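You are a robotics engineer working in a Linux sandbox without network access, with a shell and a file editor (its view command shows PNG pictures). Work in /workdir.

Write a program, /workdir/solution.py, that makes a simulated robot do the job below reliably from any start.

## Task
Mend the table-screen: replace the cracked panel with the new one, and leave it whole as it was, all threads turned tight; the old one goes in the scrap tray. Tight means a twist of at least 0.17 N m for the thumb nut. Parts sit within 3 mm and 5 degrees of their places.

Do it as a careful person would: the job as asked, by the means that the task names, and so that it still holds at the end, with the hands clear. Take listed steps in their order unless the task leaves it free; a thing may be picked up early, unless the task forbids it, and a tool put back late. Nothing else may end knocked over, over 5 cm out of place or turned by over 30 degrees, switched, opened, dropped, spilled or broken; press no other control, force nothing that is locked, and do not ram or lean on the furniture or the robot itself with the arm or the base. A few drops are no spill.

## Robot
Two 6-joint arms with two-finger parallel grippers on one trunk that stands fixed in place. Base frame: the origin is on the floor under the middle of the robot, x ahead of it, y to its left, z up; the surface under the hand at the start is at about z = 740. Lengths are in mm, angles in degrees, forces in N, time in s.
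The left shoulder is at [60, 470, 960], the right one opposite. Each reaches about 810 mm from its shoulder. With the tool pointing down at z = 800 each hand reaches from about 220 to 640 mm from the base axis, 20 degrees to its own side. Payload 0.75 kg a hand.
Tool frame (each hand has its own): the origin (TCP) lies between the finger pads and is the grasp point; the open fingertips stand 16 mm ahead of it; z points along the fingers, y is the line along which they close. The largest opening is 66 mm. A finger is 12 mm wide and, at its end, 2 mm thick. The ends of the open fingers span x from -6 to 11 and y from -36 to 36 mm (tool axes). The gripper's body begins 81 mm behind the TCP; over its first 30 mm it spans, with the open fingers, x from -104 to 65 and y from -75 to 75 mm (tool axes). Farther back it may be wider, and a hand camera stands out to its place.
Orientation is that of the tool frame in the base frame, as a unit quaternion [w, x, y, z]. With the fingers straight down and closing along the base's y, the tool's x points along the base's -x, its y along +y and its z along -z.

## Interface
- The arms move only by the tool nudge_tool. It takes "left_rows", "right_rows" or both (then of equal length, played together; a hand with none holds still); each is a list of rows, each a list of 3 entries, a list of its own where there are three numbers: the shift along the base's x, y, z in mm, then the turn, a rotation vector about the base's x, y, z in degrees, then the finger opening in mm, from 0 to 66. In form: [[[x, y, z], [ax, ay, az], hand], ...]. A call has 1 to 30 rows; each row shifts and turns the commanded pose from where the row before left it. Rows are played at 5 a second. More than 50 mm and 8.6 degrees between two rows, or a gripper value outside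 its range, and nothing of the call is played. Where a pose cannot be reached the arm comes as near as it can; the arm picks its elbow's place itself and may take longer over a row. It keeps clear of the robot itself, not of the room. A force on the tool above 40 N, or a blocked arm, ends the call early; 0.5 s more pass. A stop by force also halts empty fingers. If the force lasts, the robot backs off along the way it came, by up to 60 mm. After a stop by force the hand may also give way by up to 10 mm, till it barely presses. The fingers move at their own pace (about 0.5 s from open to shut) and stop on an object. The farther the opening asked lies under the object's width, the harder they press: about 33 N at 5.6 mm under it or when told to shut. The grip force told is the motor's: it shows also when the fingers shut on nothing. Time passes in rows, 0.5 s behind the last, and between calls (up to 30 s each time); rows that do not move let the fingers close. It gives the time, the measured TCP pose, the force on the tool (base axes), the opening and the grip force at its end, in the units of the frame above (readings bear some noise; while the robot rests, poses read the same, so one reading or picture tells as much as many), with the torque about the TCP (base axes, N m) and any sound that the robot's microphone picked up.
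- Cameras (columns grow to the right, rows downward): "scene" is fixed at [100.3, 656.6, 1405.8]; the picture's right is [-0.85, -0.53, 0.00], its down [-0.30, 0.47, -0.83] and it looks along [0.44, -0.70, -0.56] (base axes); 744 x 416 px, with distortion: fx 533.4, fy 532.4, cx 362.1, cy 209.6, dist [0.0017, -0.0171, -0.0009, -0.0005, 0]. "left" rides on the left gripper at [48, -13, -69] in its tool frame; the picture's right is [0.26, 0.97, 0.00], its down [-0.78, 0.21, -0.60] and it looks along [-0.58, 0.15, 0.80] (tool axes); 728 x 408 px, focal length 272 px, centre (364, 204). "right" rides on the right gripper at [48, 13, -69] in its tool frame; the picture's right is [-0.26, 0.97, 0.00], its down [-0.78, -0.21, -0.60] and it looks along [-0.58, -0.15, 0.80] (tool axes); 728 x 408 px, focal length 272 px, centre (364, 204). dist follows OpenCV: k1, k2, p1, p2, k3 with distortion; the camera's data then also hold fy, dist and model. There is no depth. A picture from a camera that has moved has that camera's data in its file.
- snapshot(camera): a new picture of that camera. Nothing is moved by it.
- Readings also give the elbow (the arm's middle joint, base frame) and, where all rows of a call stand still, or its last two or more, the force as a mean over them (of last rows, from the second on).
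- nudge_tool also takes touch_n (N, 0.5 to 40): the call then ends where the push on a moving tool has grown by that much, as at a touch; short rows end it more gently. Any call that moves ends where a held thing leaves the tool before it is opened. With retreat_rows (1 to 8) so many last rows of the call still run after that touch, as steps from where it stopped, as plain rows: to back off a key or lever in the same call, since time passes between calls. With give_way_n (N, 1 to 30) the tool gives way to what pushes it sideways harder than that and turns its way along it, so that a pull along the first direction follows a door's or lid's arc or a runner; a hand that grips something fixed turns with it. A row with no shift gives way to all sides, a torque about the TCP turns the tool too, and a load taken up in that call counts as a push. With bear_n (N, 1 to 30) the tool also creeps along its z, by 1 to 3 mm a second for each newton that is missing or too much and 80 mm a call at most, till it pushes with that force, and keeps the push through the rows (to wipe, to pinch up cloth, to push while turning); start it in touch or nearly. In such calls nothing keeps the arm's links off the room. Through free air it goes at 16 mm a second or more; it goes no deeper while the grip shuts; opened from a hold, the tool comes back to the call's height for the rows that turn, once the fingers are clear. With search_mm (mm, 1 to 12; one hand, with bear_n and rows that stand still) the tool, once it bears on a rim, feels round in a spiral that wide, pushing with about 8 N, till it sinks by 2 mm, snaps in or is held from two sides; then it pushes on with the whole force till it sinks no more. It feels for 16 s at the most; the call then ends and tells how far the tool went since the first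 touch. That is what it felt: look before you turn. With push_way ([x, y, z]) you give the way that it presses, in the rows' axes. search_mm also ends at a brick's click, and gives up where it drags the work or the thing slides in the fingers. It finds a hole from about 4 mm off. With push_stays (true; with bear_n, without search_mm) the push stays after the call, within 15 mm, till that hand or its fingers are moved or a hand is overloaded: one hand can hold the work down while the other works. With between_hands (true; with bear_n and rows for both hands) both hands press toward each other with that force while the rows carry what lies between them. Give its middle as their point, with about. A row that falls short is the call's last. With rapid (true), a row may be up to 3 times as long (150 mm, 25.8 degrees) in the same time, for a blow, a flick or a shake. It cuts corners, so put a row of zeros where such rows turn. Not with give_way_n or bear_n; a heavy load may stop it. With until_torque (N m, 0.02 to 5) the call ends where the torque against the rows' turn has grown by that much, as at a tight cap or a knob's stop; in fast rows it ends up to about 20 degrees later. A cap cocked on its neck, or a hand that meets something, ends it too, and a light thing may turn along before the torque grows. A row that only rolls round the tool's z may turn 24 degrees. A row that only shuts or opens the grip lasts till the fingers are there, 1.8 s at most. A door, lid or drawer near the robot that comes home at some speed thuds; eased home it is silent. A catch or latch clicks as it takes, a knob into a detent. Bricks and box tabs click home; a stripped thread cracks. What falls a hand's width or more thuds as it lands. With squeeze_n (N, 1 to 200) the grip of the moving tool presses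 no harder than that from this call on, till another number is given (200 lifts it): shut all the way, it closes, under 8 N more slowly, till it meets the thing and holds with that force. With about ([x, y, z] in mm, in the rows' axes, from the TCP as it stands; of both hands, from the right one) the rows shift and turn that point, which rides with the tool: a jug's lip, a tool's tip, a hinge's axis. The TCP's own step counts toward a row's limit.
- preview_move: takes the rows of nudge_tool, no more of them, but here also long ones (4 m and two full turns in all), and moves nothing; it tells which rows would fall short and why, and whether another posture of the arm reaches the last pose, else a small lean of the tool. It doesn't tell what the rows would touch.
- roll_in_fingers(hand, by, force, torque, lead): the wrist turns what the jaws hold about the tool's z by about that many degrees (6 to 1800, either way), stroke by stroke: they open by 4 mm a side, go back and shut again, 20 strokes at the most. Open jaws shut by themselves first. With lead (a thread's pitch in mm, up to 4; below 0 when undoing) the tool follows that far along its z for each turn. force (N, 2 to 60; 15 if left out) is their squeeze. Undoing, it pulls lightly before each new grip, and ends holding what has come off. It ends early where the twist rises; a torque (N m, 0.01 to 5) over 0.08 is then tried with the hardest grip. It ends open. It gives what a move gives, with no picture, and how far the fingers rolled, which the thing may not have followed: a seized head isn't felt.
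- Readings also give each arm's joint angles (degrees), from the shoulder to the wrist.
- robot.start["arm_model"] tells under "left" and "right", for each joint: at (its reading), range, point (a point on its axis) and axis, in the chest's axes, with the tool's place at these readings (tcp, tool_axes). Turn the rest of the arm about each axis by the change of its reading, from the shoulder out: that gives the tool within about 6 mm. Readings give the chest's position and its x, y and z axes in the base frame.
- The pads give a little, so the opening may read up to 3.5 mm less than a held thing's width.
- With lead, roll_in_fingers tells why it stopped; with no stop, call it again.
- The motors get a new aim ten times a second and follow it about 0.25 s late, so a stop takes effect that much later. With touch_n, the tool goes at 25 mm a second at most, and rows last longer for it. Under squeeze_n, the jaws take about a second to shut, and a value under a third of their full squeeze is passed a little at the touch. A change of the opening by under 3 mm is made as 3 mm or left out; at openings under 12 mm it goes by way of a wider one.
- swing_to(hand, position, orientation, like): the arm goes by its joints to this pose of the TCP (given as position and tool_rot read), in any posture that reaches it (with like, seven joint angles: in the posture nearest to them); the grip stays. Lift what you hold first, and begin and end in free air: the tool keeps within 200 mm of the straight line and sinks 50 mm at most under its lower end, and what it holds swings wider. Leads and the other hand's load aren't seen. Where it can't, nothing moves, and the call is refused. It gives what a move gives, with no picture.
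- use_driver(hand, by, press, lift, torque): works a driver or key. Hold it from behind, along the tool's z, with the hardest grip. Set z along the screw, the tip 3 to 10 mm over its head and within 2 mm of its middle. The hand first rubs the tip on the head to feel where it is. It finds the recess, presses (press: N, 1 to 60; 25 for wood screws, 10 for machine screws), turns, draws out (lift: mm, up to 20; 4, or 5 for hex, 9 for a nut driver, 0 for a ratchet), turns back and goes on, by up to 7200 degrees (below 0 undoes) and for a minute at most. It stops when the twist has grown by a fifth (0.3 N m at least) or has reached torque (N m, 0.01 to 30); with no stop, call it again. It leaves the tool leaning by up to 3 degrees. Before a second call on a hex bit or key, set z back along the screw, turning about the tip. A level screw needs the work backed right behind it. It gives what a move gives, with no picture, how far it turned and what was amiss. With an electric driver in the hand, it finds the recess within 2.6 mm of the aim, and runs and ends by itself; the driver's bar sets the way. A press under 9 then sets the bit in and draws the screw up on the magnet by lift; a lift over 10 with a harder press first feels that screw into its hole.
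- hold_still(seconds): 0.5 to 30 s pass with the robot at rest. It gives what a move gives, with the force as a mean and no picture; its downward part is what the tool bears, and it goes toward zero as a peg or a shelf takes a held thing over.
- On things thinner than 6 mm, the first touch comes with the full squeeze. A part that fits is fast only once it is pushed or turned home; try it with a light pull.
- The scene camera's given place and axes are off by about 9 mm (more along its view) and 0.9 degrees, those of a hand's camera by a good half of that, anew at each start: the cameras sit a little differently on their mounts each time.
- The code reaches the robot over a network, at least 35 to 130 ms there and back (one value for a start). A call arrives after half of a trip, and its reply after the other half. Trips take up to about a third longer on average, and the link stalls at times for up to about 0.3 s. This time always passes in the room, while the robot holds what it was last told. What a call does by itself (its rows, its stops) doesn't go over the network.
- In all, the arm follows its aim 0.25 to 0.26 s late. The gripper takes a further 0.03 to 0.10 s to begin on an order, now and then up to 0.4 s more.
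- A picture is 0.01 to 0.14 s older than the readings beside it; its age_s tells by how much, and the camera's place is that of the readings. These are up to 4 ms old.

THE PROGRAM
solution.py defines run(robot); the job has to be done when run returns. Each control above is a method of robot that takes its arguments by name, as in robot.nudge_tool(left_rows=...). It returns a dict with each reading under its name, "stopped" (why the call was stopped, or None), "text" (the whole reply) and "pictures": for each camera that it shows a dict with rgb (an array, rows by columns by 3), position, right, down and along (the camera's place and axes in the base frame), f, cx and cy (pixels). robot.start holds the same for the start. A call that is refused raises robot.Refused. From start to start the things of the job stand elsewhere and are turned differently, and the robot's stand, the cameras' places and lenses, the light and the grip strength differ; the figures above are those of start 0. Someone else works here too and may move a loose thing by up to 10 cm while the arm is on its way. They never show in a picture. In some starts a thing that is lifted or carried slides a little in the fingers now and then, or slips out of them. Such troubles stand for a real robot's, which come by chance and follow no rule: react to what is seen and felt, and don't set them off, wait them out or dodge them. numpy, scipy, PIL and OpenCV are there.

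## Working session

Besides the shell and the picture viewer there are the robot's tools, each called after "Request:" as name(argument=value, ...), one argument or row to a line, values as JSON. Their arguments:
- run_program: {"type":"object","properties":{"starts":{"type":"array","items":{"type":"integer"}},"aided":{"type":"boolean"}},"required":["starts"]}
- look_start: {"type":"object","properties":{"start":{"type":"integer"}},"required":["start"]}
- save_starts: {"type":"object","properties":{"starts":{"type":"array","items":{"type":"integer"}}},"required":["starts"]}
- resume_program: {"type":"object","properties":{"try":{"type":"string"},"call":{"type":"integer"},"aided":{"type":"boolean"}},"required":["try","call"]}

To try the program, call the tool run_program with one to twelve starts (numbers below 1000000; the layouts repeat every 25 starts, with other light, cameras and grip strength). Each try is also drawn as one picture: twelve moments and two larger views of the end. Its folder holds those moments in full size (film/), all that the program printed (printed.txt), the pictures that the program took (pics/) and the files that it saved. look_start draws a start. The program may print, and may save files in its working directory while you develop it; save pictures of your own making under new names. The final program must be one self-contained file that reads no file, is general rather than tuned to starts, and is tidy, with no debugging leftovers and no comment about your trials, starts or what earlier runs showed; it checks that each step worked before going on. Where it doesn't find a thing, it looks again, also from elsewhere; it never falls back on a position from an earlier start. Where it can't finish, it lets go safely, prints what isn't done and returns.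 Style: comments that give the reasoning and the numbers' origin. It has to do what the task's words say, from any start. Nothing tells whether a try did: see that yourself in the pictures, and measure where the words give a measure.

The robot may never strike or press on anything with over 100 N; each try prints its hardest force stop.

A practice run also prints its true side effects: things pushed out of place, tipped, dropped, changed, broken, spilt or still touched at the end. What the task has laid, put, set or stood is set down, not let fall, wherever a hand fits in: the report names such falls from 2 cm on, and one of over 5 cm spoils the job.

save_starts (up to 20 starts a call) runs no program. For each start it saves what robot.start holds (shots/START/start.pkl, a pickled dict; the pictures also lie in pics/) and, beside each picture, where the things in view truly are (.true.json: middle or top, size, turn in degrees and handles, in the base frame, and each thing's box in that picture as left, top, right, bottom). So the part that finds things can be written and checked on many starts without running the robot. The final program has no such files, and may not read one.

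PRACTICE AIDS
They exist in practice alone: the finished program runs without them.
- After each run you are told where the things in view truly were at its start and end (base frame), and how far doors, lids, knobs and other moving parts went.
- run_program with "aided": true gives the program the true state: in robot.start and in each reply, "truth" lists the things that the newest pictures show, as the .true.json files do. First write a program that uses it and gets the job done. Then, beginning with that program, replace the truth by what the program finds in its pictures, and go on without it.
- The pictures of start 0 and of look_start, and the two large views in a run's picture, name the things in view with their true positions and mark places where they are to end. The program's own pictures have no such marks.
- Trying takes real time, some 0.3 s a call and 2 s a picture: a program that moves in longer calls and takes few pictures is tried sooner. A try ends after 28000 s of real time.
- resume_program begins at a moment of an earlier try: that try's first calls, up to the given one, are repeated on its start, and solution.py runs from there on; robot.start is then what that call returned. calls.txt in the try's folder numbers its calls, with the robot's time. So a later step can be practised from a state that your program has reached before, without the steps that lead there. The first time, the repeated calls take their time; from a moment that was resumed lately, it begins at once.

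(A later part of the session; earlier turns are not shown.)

```bash
cd /workdir; cmp solution.py dev/final_061.py && echo same; wc -l solution.py; grep -n "def park\b\|def parking_plan\|def parking\b\|def park(" -n src/*.py; cat /tmp/t11.py
```

```text
same
2524 solution.py
src/g_job.py:165:    def parking_plan(self):
src/g_job.py:344:    def parking(self, arm, thing, grip, taken):
src/g_job.py:390:    def park(self, arm):
exec(open('/workdir/dev/lib.py').read())
import time
log=lambda *a:None
job=loadjob('runs/045_start103/ck_110.pkl'); st=job.stand
print([ (t.name,getattr(t.parent,'name',None),short(t.world())) for t in job.scene.things])
st.pose=upright(428,-39,TABLE,-1)
nut=job.nuts[0]
job.scene.put(nut,None,upright(267,21,TABLE,0)@NUT_LIES[1],on_table(1,1)); nut.fallen=True
for a in job.arms: a.q=a.posture(job.home(a))
arm,grip,op=job.nut_hold(nut); print(arm.name,op,short(nut.world()@grip))
job.scene.put(nut,arm,inv(grip),[1]*6); arm.q=arm.posture(shifted(upright(267,21,TABLE,0)@NUT_LIES[1]@grip,UP*40))
t=time.process_time(); p=job.parking_plan(); print('plan',p and {k.name:short(v) for k,v in p.items()},time.process_time()-t)
t=time.process_time(); w=job.parking(arm,nut,grip,[]); print('alone',None if w is None else short(w),time.process_time()-t)
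ra,rg=job.rail_hand(); w=job.parking(ra,job.rail,rg,[]); print('rail',ra.name,None if w is None else short(w))
rg0=job.regrips; job.regrips=lambda *a:True
w=job.parking(arm,nut,grip,[]); print('no regrip test',None if w is None else short(w))
im=np.uint8(255*job.scene.bare.clip(0,1)); cv2.imwrite('/tmp/g.png',cv2.resize(im[::-1,::-1],None,fx=8,fy=8,interpolation=0))
```

```bash
cd /workdir; sed -n 1,700p src/g_job.py
```

```text
# ---------------------------------------------------------------------------------------------
# The job
# ---------------------------------------------------------------------------------------------
FINGERTIP = np.array([3.5, 0, TIP])  # the middle of the shut fingers' ends
NUT_GRIP = pose((0, 0, TIP + 3.5), DOWN)  # fingertips just under the nut's twelve-sided head
NUT_WIDE, RAIL_WIDE, BAR_HIGH, CREST_WIDE, POST_WIDE, PANEL_WIDE = 25.0, 24.0, 12.0, 11.0, 21.5, 6.0
NUT_OPEN, RAIL_OPEN, PANEL_OPEN = 36, 44, 30
NUT_FREE = 158.0  # six turns of 1 mm over the rail the nut leaves the thread
LEAN = 40         # leaning so far over a nut, the gripper's body is still 8 mm clear of the table
STROKE = 168.0    # the last joint turns this far either way
# The twist read at a tight nut: the task's 0.17 N m, 0.04 for the wrist's own friction, 0.04 for the
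# hand's weight on the nut, and a margin. The fingers only slip round the nut at about 0.55.
TIGHT = 0.32


def edge_grips(height, offsets, leans):
    """Grips across an upright plate with the fingertips at this height, the most upright first.

    The hand leans within the plate's plane, which gives it up to 100 mm more reach. Its camera
    is kept on the upper side.
    """
    choices = sorted(product(offsets, leans, (1, -1)), key=lambda c: 1.5 * c[0] + c[1])
    return [pose((0, side * offset, height), turn([-side * lean, 0, 0]) @ turn(UP * 90 * side) @ DOWN)
            @ pose(-FINGERTIP) for offset, lean, side in choices]


def nut_grips(nut):
    """Grips on a nut as it lies, in groups by how far the fingers are off its axis.

    The last group takes a nut that lies on its rim by the faces, only to bring it into the open.
    """
    where, groups = nut.world(), {}
    axis = where[:3, 2]
    heading = np.degrees(np.arctan2(axis[1], axis[0]))
    yaws = range(0, 360, 30) if tilt_of(where) < 20 else heading + np.add.outer((0, 20, -20), range(0, 360, 90)).ravel()
    for yaw, lean in product(sorted(yaws, key=lambda yaw: abs(wrap(yaw))), range(-LEAN, LEAN + 1, 10)):
        # The fingertips go 4 mm past the middle of the head, but stay 3 mm over what it lies on.
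        tool = pose(apply(where, HEAD), turn(UP * yaw) @ turn([0, lean, 0]) @ DOWN) @ pose(4 * UP - FINGERTIP)
        tool = shifted(tool, UP * max(0, nut.lowest() + 3 - apply(tool, [(-2, 0, TIP), (9, 0, TIP)])[:, 2].min()))
        across, off = abs(tool[:3, 1] @ axis), np.degrees(np.arccos(np.clip(-tool[:3, 2] @ axis, -1, 1)))
        if off < 3 and axis[2] > 0.99:
            groups.setdefault(0, []).append(upright(0, 0, 0, yaw - yaw_of(where)) @ NUT_GRIP)
        elif across < 0.4 or across > 0.9:
            groups.setdefault(round(off / 10 + 3 * across + 20 * (across > 0.9)), []).append(inv(where) @ tool)
    return [groups[key] for key in sorted(groups)]


def spare_grips(rail):
    """Grips that only serve to bring the rail into the open: grips, the hand's roll about it, and its width.

    A bar on its side is taken beside the crest. On that, or on the crest, the pads overlap so far that
    they turn the rail square to themselves; so the hand may come rolled, away from what is in its way.
    """
    quarters = round(np.degrees(np.arctan2(-rail.world()[2, 0], rail.world()[2, 2])) / 90)
    bar, crest = pose(UP * 6, turn([0, -90 * quarters, 0])), pose(UP * 19.5)
    holds = ([(bar, (62, 85), BAR_HIGH)] if quarters % 2 else
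             [(crest, (0,), CREST_WIDE)] * (quarters == 0) + [(bar, (0, 30, 62, 85), RAIL_WIDE)])
    return [([middle @ grip for grip in edge_grips(-2.5, offsets, (0, 10, 20, 30))],
             middle @ pose(axes=turn([0, roll, 0])) @ inv(middle), width)
            for middle, offsets, width in holds for roll in ((0, 9, -9, 18, -18) if width < RAIL_WIDE else (0,))]


RAIL_GRIPS = edge_grips(3.5, (0,), (0, 10, 20, 30))
POST_GRIPS = edge_grips(95, (79,), (50, 60, 70))
PANEL_GRIPS = edge_grips(PANEL_HIGH - 25, (0, 15, 30), (0, 10, 20, 30))
PANEL_OUT = POST_TOP - BASE_TOP  # the panel is out of its grooves when it has risen so far
RAIL_OUT = STUD_TOP - POST_TOP   # and the rail off the studs


class Job(Worker):
    def __init__(self, robot):
        self.stand = Thing("screen", stand_shape(), yaws=range(-81, 90, 9))
        self.rail = Thing("rail", rail_shape(), lies=RAIL_LIES)
        self.nuts = [Thing(f"{side} thumb nut", nut_shape(), yaws=[0], lies=NUT_LIES) for side in ("left", "right")]
        self.old = Thing("cracked panel", panel_shape())
        self.new = Thing("new panel", panel_shape(), pose(UP * HOLDER_FLOOR), range(0, 180, 6))
        self.holder = Thing("holder", holder_shape())
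        self.tray = Thing("scrap tray", tray_shape())
        self.leaflet = Thing("leaflet", leaflet_shape())
        super().__init__(robot, [self.stand, self.rail, *self.nuts, self.old, self.new,
                                 self.holder, self.tray, self.leaflet])
        self.seats = {self.rail: pose(UP * POST_TOP), self.old: pose(UP * BASE_TOP), self.new: pose(UP * BASE_TOP),
                      self.nuts[0]: pose((0, STUD_Y, RAIL_TOP)), self.nuts[1]: pose((0, -STUD_Y, RAIL_TOP))}
        for thing in (self.rail, self.old, *self.nuts):
            self.scene.put(thing, self.stand, self.seats[thing], [0.1, 0.1, 0.1, 0.3, 0.3, 0.15])
        self.scene.put(self.holder, self.new, np.eye(4), [0.01] * 6)
        for nut in self.nuts:
            nut.shelves = [self.stand, self.holder]
        self.screen_home, self.tight, self.put_off = None, set(), set()
        self.work_place = None  # where the screen has to come back to, while it is slid out of the way
        self.surveyed = self.shaken = self.scrapped = False

    # -- survey --

    def calibrate(self):
        """Find each camera's true mount from its own fingers, seen wide and half open, and its colours."""
        robot = self.scene.robot
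        for arm in self.arms:
            shots = [arm.first_shot]
            arm.swing(arm.posture(self.home(arm)))
            for opening in (24, 50):
                arm.grip(opening)
                shots.append((robot.snapshot(camera=arm.name)["pictures"][arm.name]["rgb"], arm.width, arm.world()))
            arm.grip(66)
            arm.camera.calibrate([(rgb, opening) for rgb, opening, _ in shots])
            arm.camera.learn_table([(rgb, tool) for rgb, _, tool in shots])

    def survey(self):
        scene, stand = self.scene, self.stand
        first = self.search(stand)
        scene.put(self.leaflet, None, stand.world(), [0.01] * 6)
        # Each arm sees the screen from two sides, which tells how far its joints' readings are off.
        # These pictures also show the bare table before the screen, and where to seek the rest.
        hints = {self.tray: (0, None), self.new: (0, None)}
        for arm in (first, self.other(first)):
            for aim, heading, pitch in (((-90, 0, 40), -80 * arm.side, 50), (stand.middle, 0, 70)):
                self.make_way(arm)
                if self.face(arm, apply(stand.world(), aim), heading, pitch, 360) and scene.look(arm, stand):
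                    scene.note_table(arm, scene.shot)
                    for thing, (best, _) in hints.items():
                        where, area, shown = scene.guess(arm, scene.shot, thing, table_grid((420, 0), (220, 650), 16))
                        if area * shown > best:
                            hints[thing] = area * shown, where
        self.screen_home = stand.world()
        scene.put(self.leaflet, None, self.screen_home, [0.01] * 6)
        for thing, (_, where) in hints.items():
            thing.pose = where
            self.search(thing)
        # Parts are parked between the tray and 170 mm past the holder, and may be moved by 100 mm or roll.
        # Farther out, a green table leg might pass for the rail.
        scene.span = self.tray.world()[1, 3] - 200, self.holder.world()[1, 3] + 370
        # Wherever the screen stands, there is table.
        scene.bare[stand.shape[0].gap(apply(inv(stand.world()), scene.cells + UP * 10)) < 25] = 1
        self.surveyed = True

    def search(self, thing):
        """Where someone else has moved the screen, that is its place from now on."""
        before = thing.pose
        arm = super().search(thing)
        if thing is self.stand and self.surveyed:
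            self.screen_home = thing.world() @ inv(before) @ self.screen_home
        return arm

    # -- reach --

    def strain(self):
        """How far the arms still have to stretch at most, for the nuts and the panels' ways out and in."""
        stand, changed = self.stand, self.new.parent is self.stand
        top = stand.world() @ pose(UP * (POST_TOP + 14))
        ends = [self.tray] * (self.old.parent is stand) + [self.holder] * (not changed)
        arms = [self.by_nearness(thing.world()[:3, 3])[0] for thing in ends]
        nuts = [nut for nut in self.nuts if not (changed and nut.parent is stand)]
        return max([min(arm.stretch(top @ grip) for grip in PANEL_GRIPS) for arm in arms]
                   + [self.nut_arm(nut).stretch(self.over_stud(nut)) for nut in nuts], default=0)

    @contextmanager
    def screen_at(self, where):
        """Plan as if the screen stood there."""
        here, self.stand.pose = self.stand.pose, where
        try:
            yield
        finally:
            self.stand.pose = here

    def parking_plan(self):
        """Places for the parts that are still to come off or are in a hand, or None.

        Where room is scarce, the long rail has to have the first pick.
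        """
        hands = {}
        for thing in (*self.nuts, self.rail):
            if thing.parent in self.arms:
                hands[thing] = thing.parent, inv(thing.pose)
            elif thing.parent is self.old.parent is self.stand:
                hands[thing] = self.rail_hand() if thing is self.rail else (self.nut_arm(thing), NUT_GRIP)
        for order in (list(hands), list(hands)[::-1]):
            plan, taken = {}, []
            for thing in order:
                arm, grip = hands[thing]
                where = plan[thing] = self.parking(arm, thing, grip, taken)
                if where is None:
                    break
                taken += [(prism, where) for prism in thing.shape]
                taken += [(prism, where @ grip) for prism in gripper_shape(RAIL_OPEN) if prism.middle[2] > 0]
            else:
                return plan
        return None

    def choose(self, thing, grips, places, opening, arms=None, but=(), spare=0):
        """The first arm that can have a thing at all these poses with room for the hand, and its best grip."""
        obstacles = self.scene.solids([other for other in self.scene.things
                                       if not any(map(other.rides_on, (thing, *but, *self.arms)))])
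        obstacles.append((PLATFORM, np.eye(4)))
        for arm in arms or self.by_nearness(places[0][:3, 3]):
            # A grip is the worse, the less it has of 25 mm of reach to spare and of 18 mm round the
            # gripper's body, which no camera watches. Of equal ones the first is taken.
            costs = [max(REACH - 25, *(arm.stretch(place @ grip) for place in places)) for grip in grips]
            best, least = None, np.inf
            for k in np.argsort(costs, kind="stable"):
                tools = [place @ grips[k] for place in places]
                passed = tools + [tools[0] @ pose(-UP * 45)]
                if (costs[k] < least and all(arm.stretch(tool) < REACH - spare for tool in tools)
                        and all(map(arm.reaches, tools))
                        and all(room(tool, hand(opening), obstacles, spare) > 2 for tool in passed)):
                    gap = clearance([(prism, tool) for prism in GRIPPER_BODY for tool in passed], obstacles, 18)
                    if costs[k] + 2.5 * (18 - gap) < least:
                        best, least = grips[k], costs[k] + 2.5 * (18 - gap)
            if best is not None:
                return arm, best
        raise Trouble(f"no grip on the {thing.name} is within reach")

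    def place_for_screen(self, stretch, suits=lambda: True):
        """The nearest place to which the screen can slide, where an arm's stretch is in reach and it suits.

        It is to have 8 mm to spare in reach, at the table's edge and beside other things, or else 3.
        """
        stand, here, gaps = self.stand, self.stand.world(), self.bare_gap()
        others = self.scene.solids([thing for thing in self.scene.things
                                    if not thing.rides_on(stand) and thing is not self.leaflet])
        places = [shifted(self.leaflet.world(), (x, y, 0)) for x in range(-170, 21, 10) for y in range(-100, 101, 5)]
        places.sort(key=lambda where: norm((where - here)[:3, 3]))
        now = clearance([(stand.shape[2], here)], others)

        def free(where, spare):
            way = (where - here)[:3, 3]
            return self.on_bare(gaps, apply(where, [(-30, 0, 0)]))[0] > spare and all(
                clearance([(stand.shape[2], shifted(where, -part * way))], others, spare)
                > min(spare - 2, now - 2 if part else spare) for part in (0, 0.25, 0.5, 0.75))

        for spare, where in product((8, 3), [here] + places):
            with self.screen_at(where):
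                if stretch() < REACH - spare and (where is here or free(where, spare)) and suits():
                    return where
        raise Trouble("there is no place for the screen that lets the arms go on")

    def post_hold(self, places, arms):
        """The first of these arms that can hold the screen by its post at all these places, and its grip."""
        for arm in arms:
            with suppress(Trouble):
                own_side = [grip for grip in POST_GRIPS if grip[1, 3] * arm.side > 0]
                return self.choose(self.stand, own_side, places, RAIL_OPEN, [arm])
        return None

    def slide_screen(self, where, arms):
        """Take the screen by a post and slide it to this place. The hand keeps hold of it."""
        stand = self.stand
        hold = self.post_hold([stand.world(), where], arms)
        if hold is None:
            raise Trouble("no post of the screen is within reach")
        arm, grip = hold
        self.locate(arm, stand)
        self.reach_round(arm, stand, grip, RAIL_OPEN, (50,))
        self.clasp(arm, stand, POST_WIDE)
        self.take(arm, stand, grip)
        beyond = np.zeros(3)
        for _ in range(4):
            # Only the place and the turn about the vertical are changed, so the base stays flat.
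            here = stand.world()
            slide = upright(*where[:2, 3], 0, yaw_of(where)) @ inv(upright(*here[:2, 3], 0, yaw_of(here)))
            way = (where - here)[:3, 3] * [1, 1, 0]
            if norm(way) < 5 and abs(yaw_of(slide)) < 5:
                break
            # The screen's drag holds the soft arm back, so it is aimed beyond, by what was missed so far.
            beyond += way * min(0.7, (8 if beyond.any() else 4) / max(norm(way), 1))
< truncated lines 265-414 >
...a nut with the hand turned as it is."""
        return upright(*nut.world()[:3, 3], yaw_of(arm.world() @ pose(axes=DOWN))) @ NUT_GRIP

    def nut_height(self, nut):
        return (inv(self.stand.world()) @ nut.world())[2, 3]

    def over_stud(self, nut):
        """The hand's pose with the nut 12 mm over the tip of its stud."""
        return self.stand.world() @ shifted(self.seats[nut], UP * 25) @ NUT_GRIP

    def nut_arm(self, nut):
        return min(self.arms, key=lambda arm: arm.stretch(self.over_stud(nut)))

    def wind_back(self, arm, nut, way):
        """Open, turn the hand back for a stroke this way round, and centre it on the nut anew."""
        arm.grip(NUT_OPEN)
        arm.roll(-way * STROKE)
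        # Each stroke drags the light screen along by about 1 mm and half a degree.
        self.scene.loosen(self.stand, on_table(2, 2))
        self.scene.loosen(nut, [0, 0, 0, 0.1, 0.1, 1])
        self.see(arm, nut)
        arm.settle(self.nut_pose(arm, nut), 0.9)

    def break_loose(self, arm, nut):
        """The first stroke. It takes about as much twist as spins the light screen on the table.

        So the hand bears down on the nut, and a look after 16 degrees tells which of them turns.
        """
        self.clasp(arm, nut, NUT_WIDE)
        start, grip, yaw = arm.aim[5], arm.world(), yaw_of(self.stand.world())
        for press in (4, 7, 10):
            arm.line(shifted(grip, -UP * press), 20, learn=False, ease=False)
            arm.roll(start - arm.spin * 16)
            self.scene.loosen(self.stand, on_table(1, 5), nut.world())
            self.see(arm, nut)
            log('loosen', press, short(self.stand.world()), arm.twist)
            if abs(wrap(yaw_of(self.stand.world()) - yaw)) < 4:
                arm.roll(-arm.spin * STROKE)
                arm.relax()
                return
        raise Trouble(f"the screen turns along with the {nut.name}")

    def unscrew(self, nut):
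        arm = self.nut_arm(nut)
        way = -arm.spin
        self.locate(arm, nut)
        self.reach_round(arm, nut, NUT_GRIP, NUT_OPEN, (30,))
        for count in range(14):
            self.wind_back(arm, nut, way)
            free = self.nut_height(nut) > NUT_FREE - 1 and count >= 6
            log('stroke', count, '%.2f' % self.nut_height(nut), short(self.stand.pose))
            if count == 0:
                self.break_loose(arm, nut)
            else:
                self.clasp(arm, nut, NUT_WIDE, 12)
                arm.roll(way * STROKE)
            if free:
                break
        else:
            raise Trouble(f"the {nut.name} doesn't come off")
        self.clasp(arm, nut, NUT_WIDE)
        self.scene.put(nut, arm, inv(NUT_GRIP), [1.5, 1.5, 0.01, 1, 1, 1.5])
        self.rise(arm, 19, 30)
        self.see(arm, nut, self.stand)

    # -- rail and panels --

    def rail_hand(self):
        where = self.stand.world() @ self.seats[self.rail]
        return self.choose(self.rail, RAIL_GRIPS, [where, shifted(where, UP * 55)], RAIL_OPEN, but=self.nuts)

    def lift_rail(self):
        rail = self.rail
        arm, grip = self.rail_hand()
        self.locate(arm, rail)
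        self.reach_round(arm, rail, grip, RAIL_OPEN, (50,))
        self.clasp(arm, rail, RAIL_WIDE)
        self.take(arm, rail, grip)
        self.rise(arm, 45, 30)
        self.see(arm, rail, self.stand)

    def pull_old(self):
        old = self.old
        where = old.world()
        arms = self.by_nearness(self.tray.world()[:3, 3])[:1]
        arm, grip = self.choose(old, PANEL_GRIPS, [where, shifted(where, UP * (PANEL_OUT + 12))], PANEL_OPEN, arms)
        self.locate(arm, self.tray)
        self.locate(arm, old)
        self.reach_round(arm, old, grip, PANEL_OPEN, (50,))
        self.clasp(arm, old, PANEL_WIDE)
        self.take(arm, old, grip)
        self.rise(arm, PANEL_OUT + 12, 40)

    def laying(self, arm, low, slope, flip, yaw):
        """The tool's poses for laying the held panel in the tray with the fingers at this slope.

        The panel's far edge is set on the tray's floor. Then the fingers open, its near edge
        lies on the lower one, and that takes it down and slips out so low over the floor.
        """
        side = self.tray.world() @ upright(0, 0, 0, yaw)
        foot, outward = side @ pose((-71, 0, TRAY_FLOOR + 3)), side[:3, 0]
        tool = self.bring(arm, foot @ pose(axes=turn([0, 90 - slope, 0])) @ flip)
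        tips = apply(inv(foot) @ tool, FINGERTIP + np.outer([1, -1], [0, RAIL_OPEN / 2, 0]))
        x, _, z = tips[tips[:, 2].argmin()]
        down = (np.sqrt((PANEL_HIGH - 8) ** 2 - low ** 2) - x) * outward + (low - z) * UP
        # On the way the hand gives up its lean within the panel's plane, so that it gets lower.
        lean = np.degrees(np.arctan(tool[2, 0] / tool[2, 2]))
        steps = [(0, 0, 0), (0.5, 0, 0), (1, 0, 0), (1, 20, 0), (1, 22, 20), (1, 26, 60)]
        return [shifted(tool, down * part + outward * out + UP * up) @ pose(FINGERTIP, turn([0, lean * part, 0]))
                @ pose(-FINGERTIP) for part, out, up in steps]

    def lay_in_tray(self, arm, sure=False):
        tray, panel = self.tray, self.held(arm)
        obstacles = self.obstacles(arm, tray) + [(prism, tray.world()) for prism in tray.shape[1:]]
        for manner in product(range(18, 50, 6), range(35, 71, 5), (np.eye(4), HALF_TURN), (90, -90)):
            way = self.laying(arm, *manner)
            hover = shifted(way[0], UP * 50)
            if all(room(tool, hand(RAIL_OPEN), obstacles) > 6 for tool in way) and arm.smooth([hover] + way):
                path = self.route(arm, hover)
                if path is not None:
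                    break
        else:
            raise Trouble("the hand has no room over the scrap tray")
        log('laying', manner[:2], manner[3], [round(room(tool, hand(44), obstacles)) for tool in way])
        arm.follow(path)
        self.scene.unsettle(tray, 2, 1)
        if not self.scene.look(arm, tray) and not sure:
            # Either the tray has been moved, or the panel hides too much of it.
            self.retire(arm)
            self.locate(self.other(arm), tray)
            self.make_way(arm)
            return self.lay_in_tray(arm, True)
        way = self.laying(arm, *manner)
        arm.line(shifted(way[0], UP * 15), 40, learn=False)
        arm.touch_down(way[0], 2)
        log('foot', short(inv(tray.world()) @ panel.world()))
        self.scene.put(panel, tray, inv(tray.world()) @ self.lying(panel.world()), [8, 0.3, 0.3, 0.5, 8, 8])
        arm.grip(RAIL_OPEN)
        for tool in (way[2], way[3], way[5]):
            arm.line(tool, 40, learn=False)
        self.locate(arm, tray)
        # The panel's face covers 0.55 of the tray's floor.
        floor = table_grid((0, 0), (100, 75), 5) - UP * (TABLE - 10)
        floor = apply(inv(arm.world() @ arm.camera.mount) @ tray.world(), floor)
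        self.scrapped = sample(self.scene.shot.paint[CREAM], arm.camera.pixel(floor)).mean() > 0.3
        log('lies', sample(self.scene.shot.paint[CREAM], arm.camera.pixel(floor)).mean())

    @staticmethod
    def lying(leaning):
        """The pose of a leaning panel when it has sunk flat about its lower edge."""
        flat = leaning[:3, 2] * [1, 1, 0]
        flat /= norm(flat)
        face = UP * np.sign(leaning[2, 0])
        return pose((*leaning[:2, 3], TABLE + TRAY_FLOOR + 3), np.c_[face, np.cross(flat, face), flat])

    def hold_for_seat(self, thing, where):
        """Arm, grip and opening with which the new panel or the rail can be taken there and set in, or None.

        Both fit either way round, but the rail goes back the way that it was, if an arm can do that.
        """
        grips, wide, entry = ((RAIL_GRIPS, RAIL_OPEN, RAIL_OUT) if thing is self.rail
                              else (PANEL_GRIPS, PANEL_OPEN, PANEL_OUT))
        seat, options = self.stand.world() @ self.seats[thing], []
        for flip, opening in product((np.eye(4), HALF_TURN), (wide, wide - 8)):
            places = [where, shifted(where, UP * 60), seat @ flip, shifted(seat, UP * (entry + 14)) @ flip]
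            with suppress(Trouble):
                arm, grip = self.choose(thing, grips, places, opening)
                roll = arm.posture(where @ grip)[5] - arm.posture(seat @ flip @ grip)[5]
                cost = arm.stretch(where @ grip) + 3 * tilt_of(grip) + abs(roll) / 10
                turned = thing is self.rail and self.seat_for(arm, thing, grip)[0, 0] < 0
                options.append(((-opening, turned, cost), (arm, grip, opening)))
        return min(options, key=lambda option: option[0])[1] if options else None

    def fetch(self, thing):
        """Pick up the new panel or the rail."""
        self.locate(self.by_nearness(thing.world()[:3, 3])[0], thing)
        if thing.fallen:
            self.study(thing, 220)
        hold = self.hold_for_seat(thing, thing.world()) if thing.world()[2, 2] > 0.9 else None
        if hold is None and thing is self.rail:
            return self.rescue_rail()
        arm, grip, opening = hold or self.make_room(thing, lambda: self.hold_for_seat(thing, thing.world()))
        thing.fallen = thing is self.rail  # if anything is amiss now, it is looked at more closely
        self.reach_round(arm, thing, grip, opening, (60,))
        self.clasp(arm, thing, RAIL_WIDE if thing is self.rail else PANEL_WIDE)
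        thing.fallen = False
        if self.holder.parent is thing:
            self.scene.hand_over(self.holder, None, on_table(3, 2))
        self.take(arm, thing, grip)
        self.rise(arm, 45, 30)

    def spare_hold(self):
        """Arm, grip, roll and width with which the rail can be taken to a place in the open, or None."""
        rail = self.rail
        for (grips, roll, width), arm in product(spare_grips(rail), self.by_nearness(rail.world()[:3, 3])):
            where = rail.world() @ roll
            with suppress(Trouble):
                _, grip = self.choose(rail, grips, [where, shifted(where, UP * 60)], width + 18, [arm])
                if self.parking(arm, rail, grip, []) is not None:
                    return arm, grip, roll, width
        return None

    def rescue_rail(self):
        """Pick up a rail that has rolled over or lies in a tight spot, to park it upright in the open."""
        rail = self.rail
        rail.fallen = True
        arm, grip, roll, width = self.spare_hold() or self.make_room(rail, self.spare_hold)
        log('rescue', arm.name, width, short(rail.world()), short(rail.world() @ roll @ grip))
        self.reach_round(arm, rail, roll @ grip, width + 18, (60, 25))
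        self.clasp(arm, rail, width)
        self.take(arm, rail, grip)
        self.rise(arm, 45, 30)

    def seat_for(self, arm, thing, grip):
        """The thing's seat, turned whichever way round the hand reaches better."""
        seats = [self.seats[thing] @ flip for flip in (np.eye(4), HALF_TURN)]
        return min(seats, key=lambda seat: arm.stretch(self.stand.world() @ seat @ grip))

    def watch(self, arm, thing, seat):
        """Have the other hand's camera look on from two sides while this one sets a thing in."""
        helper, stand = self.other(arm), self.stand
        keep_out = [(prism, self.bring(arm, stand.world() @ shifted(seat, UP * height)))
                    for prism in gripper_shape(RAIL_OPEN) for height in (0, 60)]
        target = apply(stand.world(), (0, 25 * helper.side, POST_TOP - 10))
        helper.grip(66)
        self.scene.unsettle(stand, 2, 1)
        self.scene.unsettle(thing, 6, 5)
        if self.face(helper, target, yaw_of(stand.world()) + 15 * arm.side, 30, 250, keep_out):
            self.scene.look(helper, thing, stand)
        if not self.face(helper, target, yaw_of(stand.world()) + 60 * arm.side, 30, 250, keep_out):
            raise Trouble(f"the {helper.name} arm finds no place to look from")
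        self.see(helper, thing, stand)

    def miss(self, thing, seat):
        """How far a thing is from its seat, in the screen's axes."""
        return between(seat, inv(self.stand.world()) @ thing.world())

    def set_in(self, arm):
        """Lower the held rail onto its studs, or the held panel into its grooves."""
        thing, stand, helper = self.held(arm), self.stand, self.other(arm)
        seat = self.seat_for(arm, thing, inv(thing.pose))
        # The round tips of the studs guide the rail. The panel has only 1 mm of play either way, so it
        # is tilted: its near corner goes in first, well inside, and is slid out to the groove's back.
        entry, tilt, inside, outside = (RAIL_OUT, 0, 0, 0) if thing is self.rail else (PANEL_OUT, 4, -4, 2.5)
        corners = np.array([[0, side * PANEL_HALF, seat[2, 3]] for side in (helper.side, arm.side)])

        def over(height, tilt=0, out=0, across=0, swing=0):
            """The tool's pose for the near corner at this height, and the far one raised or swung."""
            axes = turn([arm.side * tilt, 0, swing / (2 * PANEL_HALF * RAD)])
            corner = pose(corners[0] + [across, helper.side * out, height], axes)
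            return self.bring(arm, stand.world() @ corner @ pose(-corners[0]) @ seat)

        def heights(shift):
            """Look how high both corners are, after the screen may have been pushed so far."""
            self.scene.loosen(thing, [1, 1, 0.5, 0.3, 0.5, 0.5])
            self.scene.unsettle(stand, shift, shift / 2)
            self.see(helper, thing, stand)
            out = apply(inv(stand.world()) @ thing.world() @ inv(seat), corners)[:, 2] - seat[2, 3]
            log('seen', self.miss(thing, seat), out)
            return out

        def stretch():
            return max(arm.stretch(over(entry + 14)), arm.stretch(over(entry + 5, tilt, inside)))

        # It is first held before the screen, as it may hang lower in the fingers than it was taken.
        self.make_way(arm)
        if not self.over_seat(thing):
            if stretch() > REACH:
                self.retire(arm)
                self.leave(self.slide_screen(self.place_for_screen(stretch), [helper]))
            self.travel(arm, over(entry + 14, across=-35))
        self.watch(arm, thing, seat)
        if not self.over_seat(thing):
            if stretch() > REACH + 3:
                raise Trouble(f"the {thing.name} has slid, and its seat is out of reach")
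            arm.line(over(entry + 12, across=self.miss(thing, seat)[3]), 40)
            arm.line(over(entry + 12), 40)
        if heights(0.3).max() > entry - 4:
            # The camera tells the way across to about 1 mm; tries after the second go round that.
            for across in (0, 0, 1.3, -1.3, 2.3, -2.3):
                arm.settle(over(entry + 5, tilt, inside, across), 0.8, 2)
                heights(0.3)
                arm.settle(over(entry + 5, tilt, inside, across), 0.6, 4)
                arm.line(over(entry - 6, tilt, inside, across), 12, learn=False)
                if heights(0.7)[0] < entry - 3:
                    break
            else:
```

```bash
cd /workdir; ls runs | tail -15; ls src dev; cat dev/final.sh; cat runs/061_start428/printed.txt
```

```text
060_start421
060_start422
060_start423
061_start424
061_start425
061_start426
061_start427
061_start428
061_start430
061_start431
061_start432
061_start434
061_start437
061_start439
061_start445
dev:
__pycache__
arm.py
axes.py
b.sh
ba.py
build.sh
calls.py
casts.py
col.py
common.py
crop.py
drops.txt
e1.py
e10.py
e2.py
e3.py
e4.py
e5.py
e6.py
e7.py
e8.py
e9.py
ed.py
expo.py
final.sh
final_046.py
final_056.py
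final_060.py
final_061.py
findtest.py
fing.pkl
fing.py
first.sh
fric.py
fric2.py
g.png
gam019.png
gam026.png
gam028.png
grid.py
guesstest.py
harness.py
lags.py
lay.py
lib.py
ll.sh
m1.png
m2.png
mont.py
paints.py
pics.py
pix.py
pixplot.py
plantest.py
plantest2.py
plantest3.py
pre.py
refit.py
regr.py
resume.txt
roll.py
sheet.py
showfit.py
src_037
src_044
src_045
src_046
src_056
src_060
src_061
stand.py
stats.py
stop.txt
t1.py
top.py
v0.py
views.pkl
views2.pkl
xlib.py
zoom.py

src:
a_base.py
b_shapes.py
c_camera.py
d_arm.py
e_scene.py
f_work.py
g_job.py
#!/bin/bash
# the tidy build: the sources without their development lines
cd /workdir; cat src/*.py | grep -v '^ *log(\|# DEV$\|: log(' > ${1:-solution.py}; python3 -m py_compile ${1:-solution.py}
grep -n 'DEV\|[^.]log(\|truth\|short(' ${1:-solution.py}; awk 'length>120{print "long",FNR}' ${1:-solution.py}; wc -l ${1:-solution.py}
Trouble: the left arm was stopped in row 1 (left hand): the held thing left the tool; the commanded pose is now the measured one
Trouble: there is no bare place for the left thumb nut
Trouble: there is no bare place for the left thumb nut
Trouble: there is no bare place for the left thumb nut
Trouble: there is no bare place for the left thumb nut
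Trouble: there is no bare place for the left thumb nut
Trouble: there is no bare place for the left thumb nut
Trouble: there is no bare place for the left thumb nut
Trouble: there is no bare place for the left thumb nut
Trouble: there is no bare place for the left thumb nut
Trouble: there is no bare place for the left thumb nut
Trouble: there is no bare place for the left thumb nut
Not done: the cracked panel isn't in the scrap tray; the new panel isn't in the screen; the left thumb nut isn't tightened; the right thumb nut isn't tightened
```

```bash
cd /workdir; sed -n 263,416p src/g_job.py
```

```text
            # The screen's drag holds the soft arm back, so it is aimed beyond, by what was missed so far.
            beyond += way * min(0.7, (8 if beyond.any() else 4) / max(norm(way), 1))
            arm.line(shifted(slide @ arm.world(), beyond), 30, learn=False)
            # The screen may twist in the fingers. Where it shows too little from so near, their hold is trusted.
            self.scene.loosen(stand, on_table(1, 2))
            self.scene.look(arm, stand)
            log('slid', short(stand.world()), 'to', short(where))
        arm.relax()
        return arm

    def move_screen(self, where):
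        self.leave(self.slide_screen(where, self.by_nearness(self.tray.world()[:3, 3])))

    def draw_near(self):
        """Bring the screen to where the arms reach all of it, and have room to park its parts."""
        self.work_place = None
        self.move_screen(self.place_for_screen(self.strain, lambda: self.parking_plan() is not None))

    def make_room(self, thing, hold):
        """Slide the screen away from a thing till `hold` finds a way to take it, and give that way."""
        stand, here = self.stand, self.stand.world()
        self.work_place = here if self.work_place is None else self.work_place

        def gap():
            return clearance(self.scene.solids([thing]), self.scene.solids(self.scene.group(stand)), 150)

        def suits():
            # A place has to do even if the slide ends 6 mm short. To save time, only ever wider gaps are tried.
            where = stand.world()
            way = (where - here)[:3, 3]
            if gap() < tried[-1] + 8 or self.post_hold([here, where], self.arms) is None:
                return False
            tried.append(gap())
            with self.screen_at(shifted(where, -6 * way / norm(way))):
                return hold() is not None

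        tried = [gap()]
        self.move_screen(self.place_for_screen(lambda: 0, suits))
        found = hold()
        if found is None:
            raise Trouble(f"no grip on the {thing.name} is within reach")
        return found

    def leave(self, arm):
        """Let go of a thing that stands on the table, back off and see that it stands there."""
        thing = self.held(arm)
        where = thing.world()
        arm.relax()
        arm.grip(RAIL_OPEN if abs(arm.world()[2, 1]) < 0.3 else arm.width + 12)  # one finger may lie under it
        self.scene.put(thing, None, upright(*where[:2, 3], TABLE, yaw_of(where)), on_table(3, 2))
        self.back_off(arm, 50)
        if not thing.fallen:
            self.see(arm, thing)

    def lie_for(self, thing, grip):
        """How a thing is to be set down: upright, or a fallen one as nearly so as the hand can lean.

        Tilted by 45 degrees, the rail is 10 past its balance, and sinks onto its underside.
        """
        if not thing.fallen:
            return np.eye(4)
        if thing is self.rail:
            turns = (turn([0, tilt, 0]) for tilt in (0, 45, -45, 135))
            return resting(thing.shape, next(axes for axes in turns if axes[2] @ grip[:3, 2] < -0.5))
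        turns = {lean: turn([0, lean, 0]) @ DOWN @ grip[:3, :3].T for lean in range(-LEAN, LEAN + 1, 2)}
        return resting(thing.shape, turns[max(turns, key=lambda lean: turns[lean][2, 2] - abs(lean) / 1e4)])

    def regrips(self, arm, thing, where):
        """If a thing that this hand sets down so can be taken on from there: by the best grips, or the next."""
        if not thing.fallen and (thing is self.rail or arm is self.nut_arm(thing)):
            return True
        if thing is self.rail:
            return where[2, 2] < 0.9 or all(self.hold_for_seat(thing, shifted(where, (x, 0, 0))) for x in (-5, 5))
        lying, rights_itself = Thing(thing.name, thing.shape), where[2, 2] > np.cos(35 * RAD)
        lying.pose = upright(*where[:2, 3], TABLE, 0) if rights_itself else where
        grips = sum(nut_grips(lying)[:1 if rights_itself else 2], [])
        arms = [self.nut_arm(thing)] if rights_itself else self.arms
        with suppress(Trouble):
            return self.choose(thing, grips, [lying.pose], NUT_OPEN, arms, spare=8)
        return False

    def parking(self, arm, thing, grip, taken):
        """The best pose on bare table at which this hand can set a thing down, or None.

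        If the screen is only slid out of the way, the place has to suit when it is back, too.
        """
        if self.work_place is None:
            return self.bare_place(arm, thing, grip, taken)
        taken = taken + self.scene.solids(self.scene.group(self.stand))
        with self.screen_at(self.work_place):
            return self.bare_place(arm, thing, grip, taken)

    def bare_place(self, arm, thing, grip, taken):
        scene, gaps, lie = self.scene, self.bare_gap(), self.lie_for(thing, grip)
        # Beyond the tray the table may end, and a wooden floor looks just like it.
        x, y = scene.cells[..., 0], scene.cells[..., 1]
        places = scene.cells[(gaps > 15) & (x < self.leaflet.world()[0, 3] + 30)
                             & (y > self.tray.world()[1, 3]) & (y < self.holder.world()[1, 3] + 170)]
        others = [other for other in scene.things if other is not thing and other.parent not in self.arms]
        obstacles = scene.solids(others) + taken + [(PLATFORM, np.eye(4))]
        fingertips = apply(grip, [(3, 25, TIP), (3, -25, TIP)])
        outline = np.concatenate([prism.points[::12] for prism in thing.shape] + [fingertips])
        palm = np.array(list(product(np.linspace(-104, 65, 6), np.linspace(-75, 75, 6), [-81])))
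        options = []
        for yaw in (0, 90, 180, -90) if thing is self.rail and not thing.fallen else range(0, 360, 45):
            # All places are first judged at once, by a few points of the thing and the hand.
            turned = upright(0, 0, 0, yaw) @ lie
            wrist = apply(turned @ grip, (0, 0, -arm.hand_length)) + UP * 60
            edge = self.on_bare(gaps, places[:, None] + apply(turned, outline)).min(1)
            fit = np.flatnonzero((edge > 6) & (norm(places + wrist - arm.shoulder, axis=1) < REACH - 10))
            points = places[fit, None] + apply(turned, np.r_[outline, apply(grip, palm)])
            free = np.min([prism.gap(apply(inv(frame), points)).min(1) for prism, frame in obstacles], 0)
            # A good place is near, has room, isn't hidden behind the screen nor right at the shoulder.
            cost = (norm(places[fit] - thing.world()[:3, 3], axis=1)
                    + 8 * np.maximum(20 - edge[fit], 0) + 8 * np.maximum(25 - free, 0)
                    + 300 * (places[fit, 0] > self.stand.world()[0, 3])
                    + 2 * np.maximum(300 - norm((places[fit] - arm.shoulder)[:, :2], axis=1), 0))
            options += [(cost[k], *places[fit[k]], yaw) for k in np.flatnonzero(free > 10)]
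        for _, *place in sorted(options):
            where = upright(*place) @ lie
            solids = [(prism, where) for prism in thing.shape]
            solids += [(prism, where @ grip) for prism in gripper_shape(RAIL_OPEN)]
            if (clearance(solids, obstacles, 10) >= 10 and arm.reaches(where @ grip)
                    and arm.smooth([shifted(where @ grip, UP * 45), where @ grip]) and self.regrips(arm, thing, where)):
                return where
        return None

    def park(self, arm):
        thing = self.held(arm)
        if thing in self.nuts and not thing.fallen:
            thing.pose = pose(thing.pose[:3, 3], inv(NUT_GRIP)[:3, :3])  # a round thing has no turn of its own
        plan = self.parking_plan()
        if plan is None:
            raise Trouble(f"there is no bare place for the {thing.name}")
        where = plan[thing]
        log('park at', short(where))
        self.travel(arm, shifted(self.bring(arm, where), UP * 45))
        arm.line(shifted(self.bring(arm, where), UP * (12 if thing in self.nuts else 20)), 60)
        touched = arm.touch_down(self.bring(arm, where), 10)
        log('touch at', short(thing.world()))
        # It may have slid in the fingers, by as much as they overlap it, and so touch that much sooner.
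        if not touched or thing.lowest() > TABLE + (10 if thing in self.nuts else 22):
            self.scene.bare[norm(self.scene.cells - where[:3, 3], axis=2) < 60] = 0
            self.rise(arm, 55)
            raise Trouble(f"there is no bare table under the {thing.name}")
        thing.fallen = where[2, 2] < np.cos(15 * RAD)
        self.leave(arm)

    # -- nuts --

    def nut_pose(self, arm, nut):
        """The grip on a nut with the hand turned as it is."""
        return upright(*nut.world()[:3, 3], yaw_of(arm.world() @ pose(axes=DOWN))) @ NUT_GRIP
```

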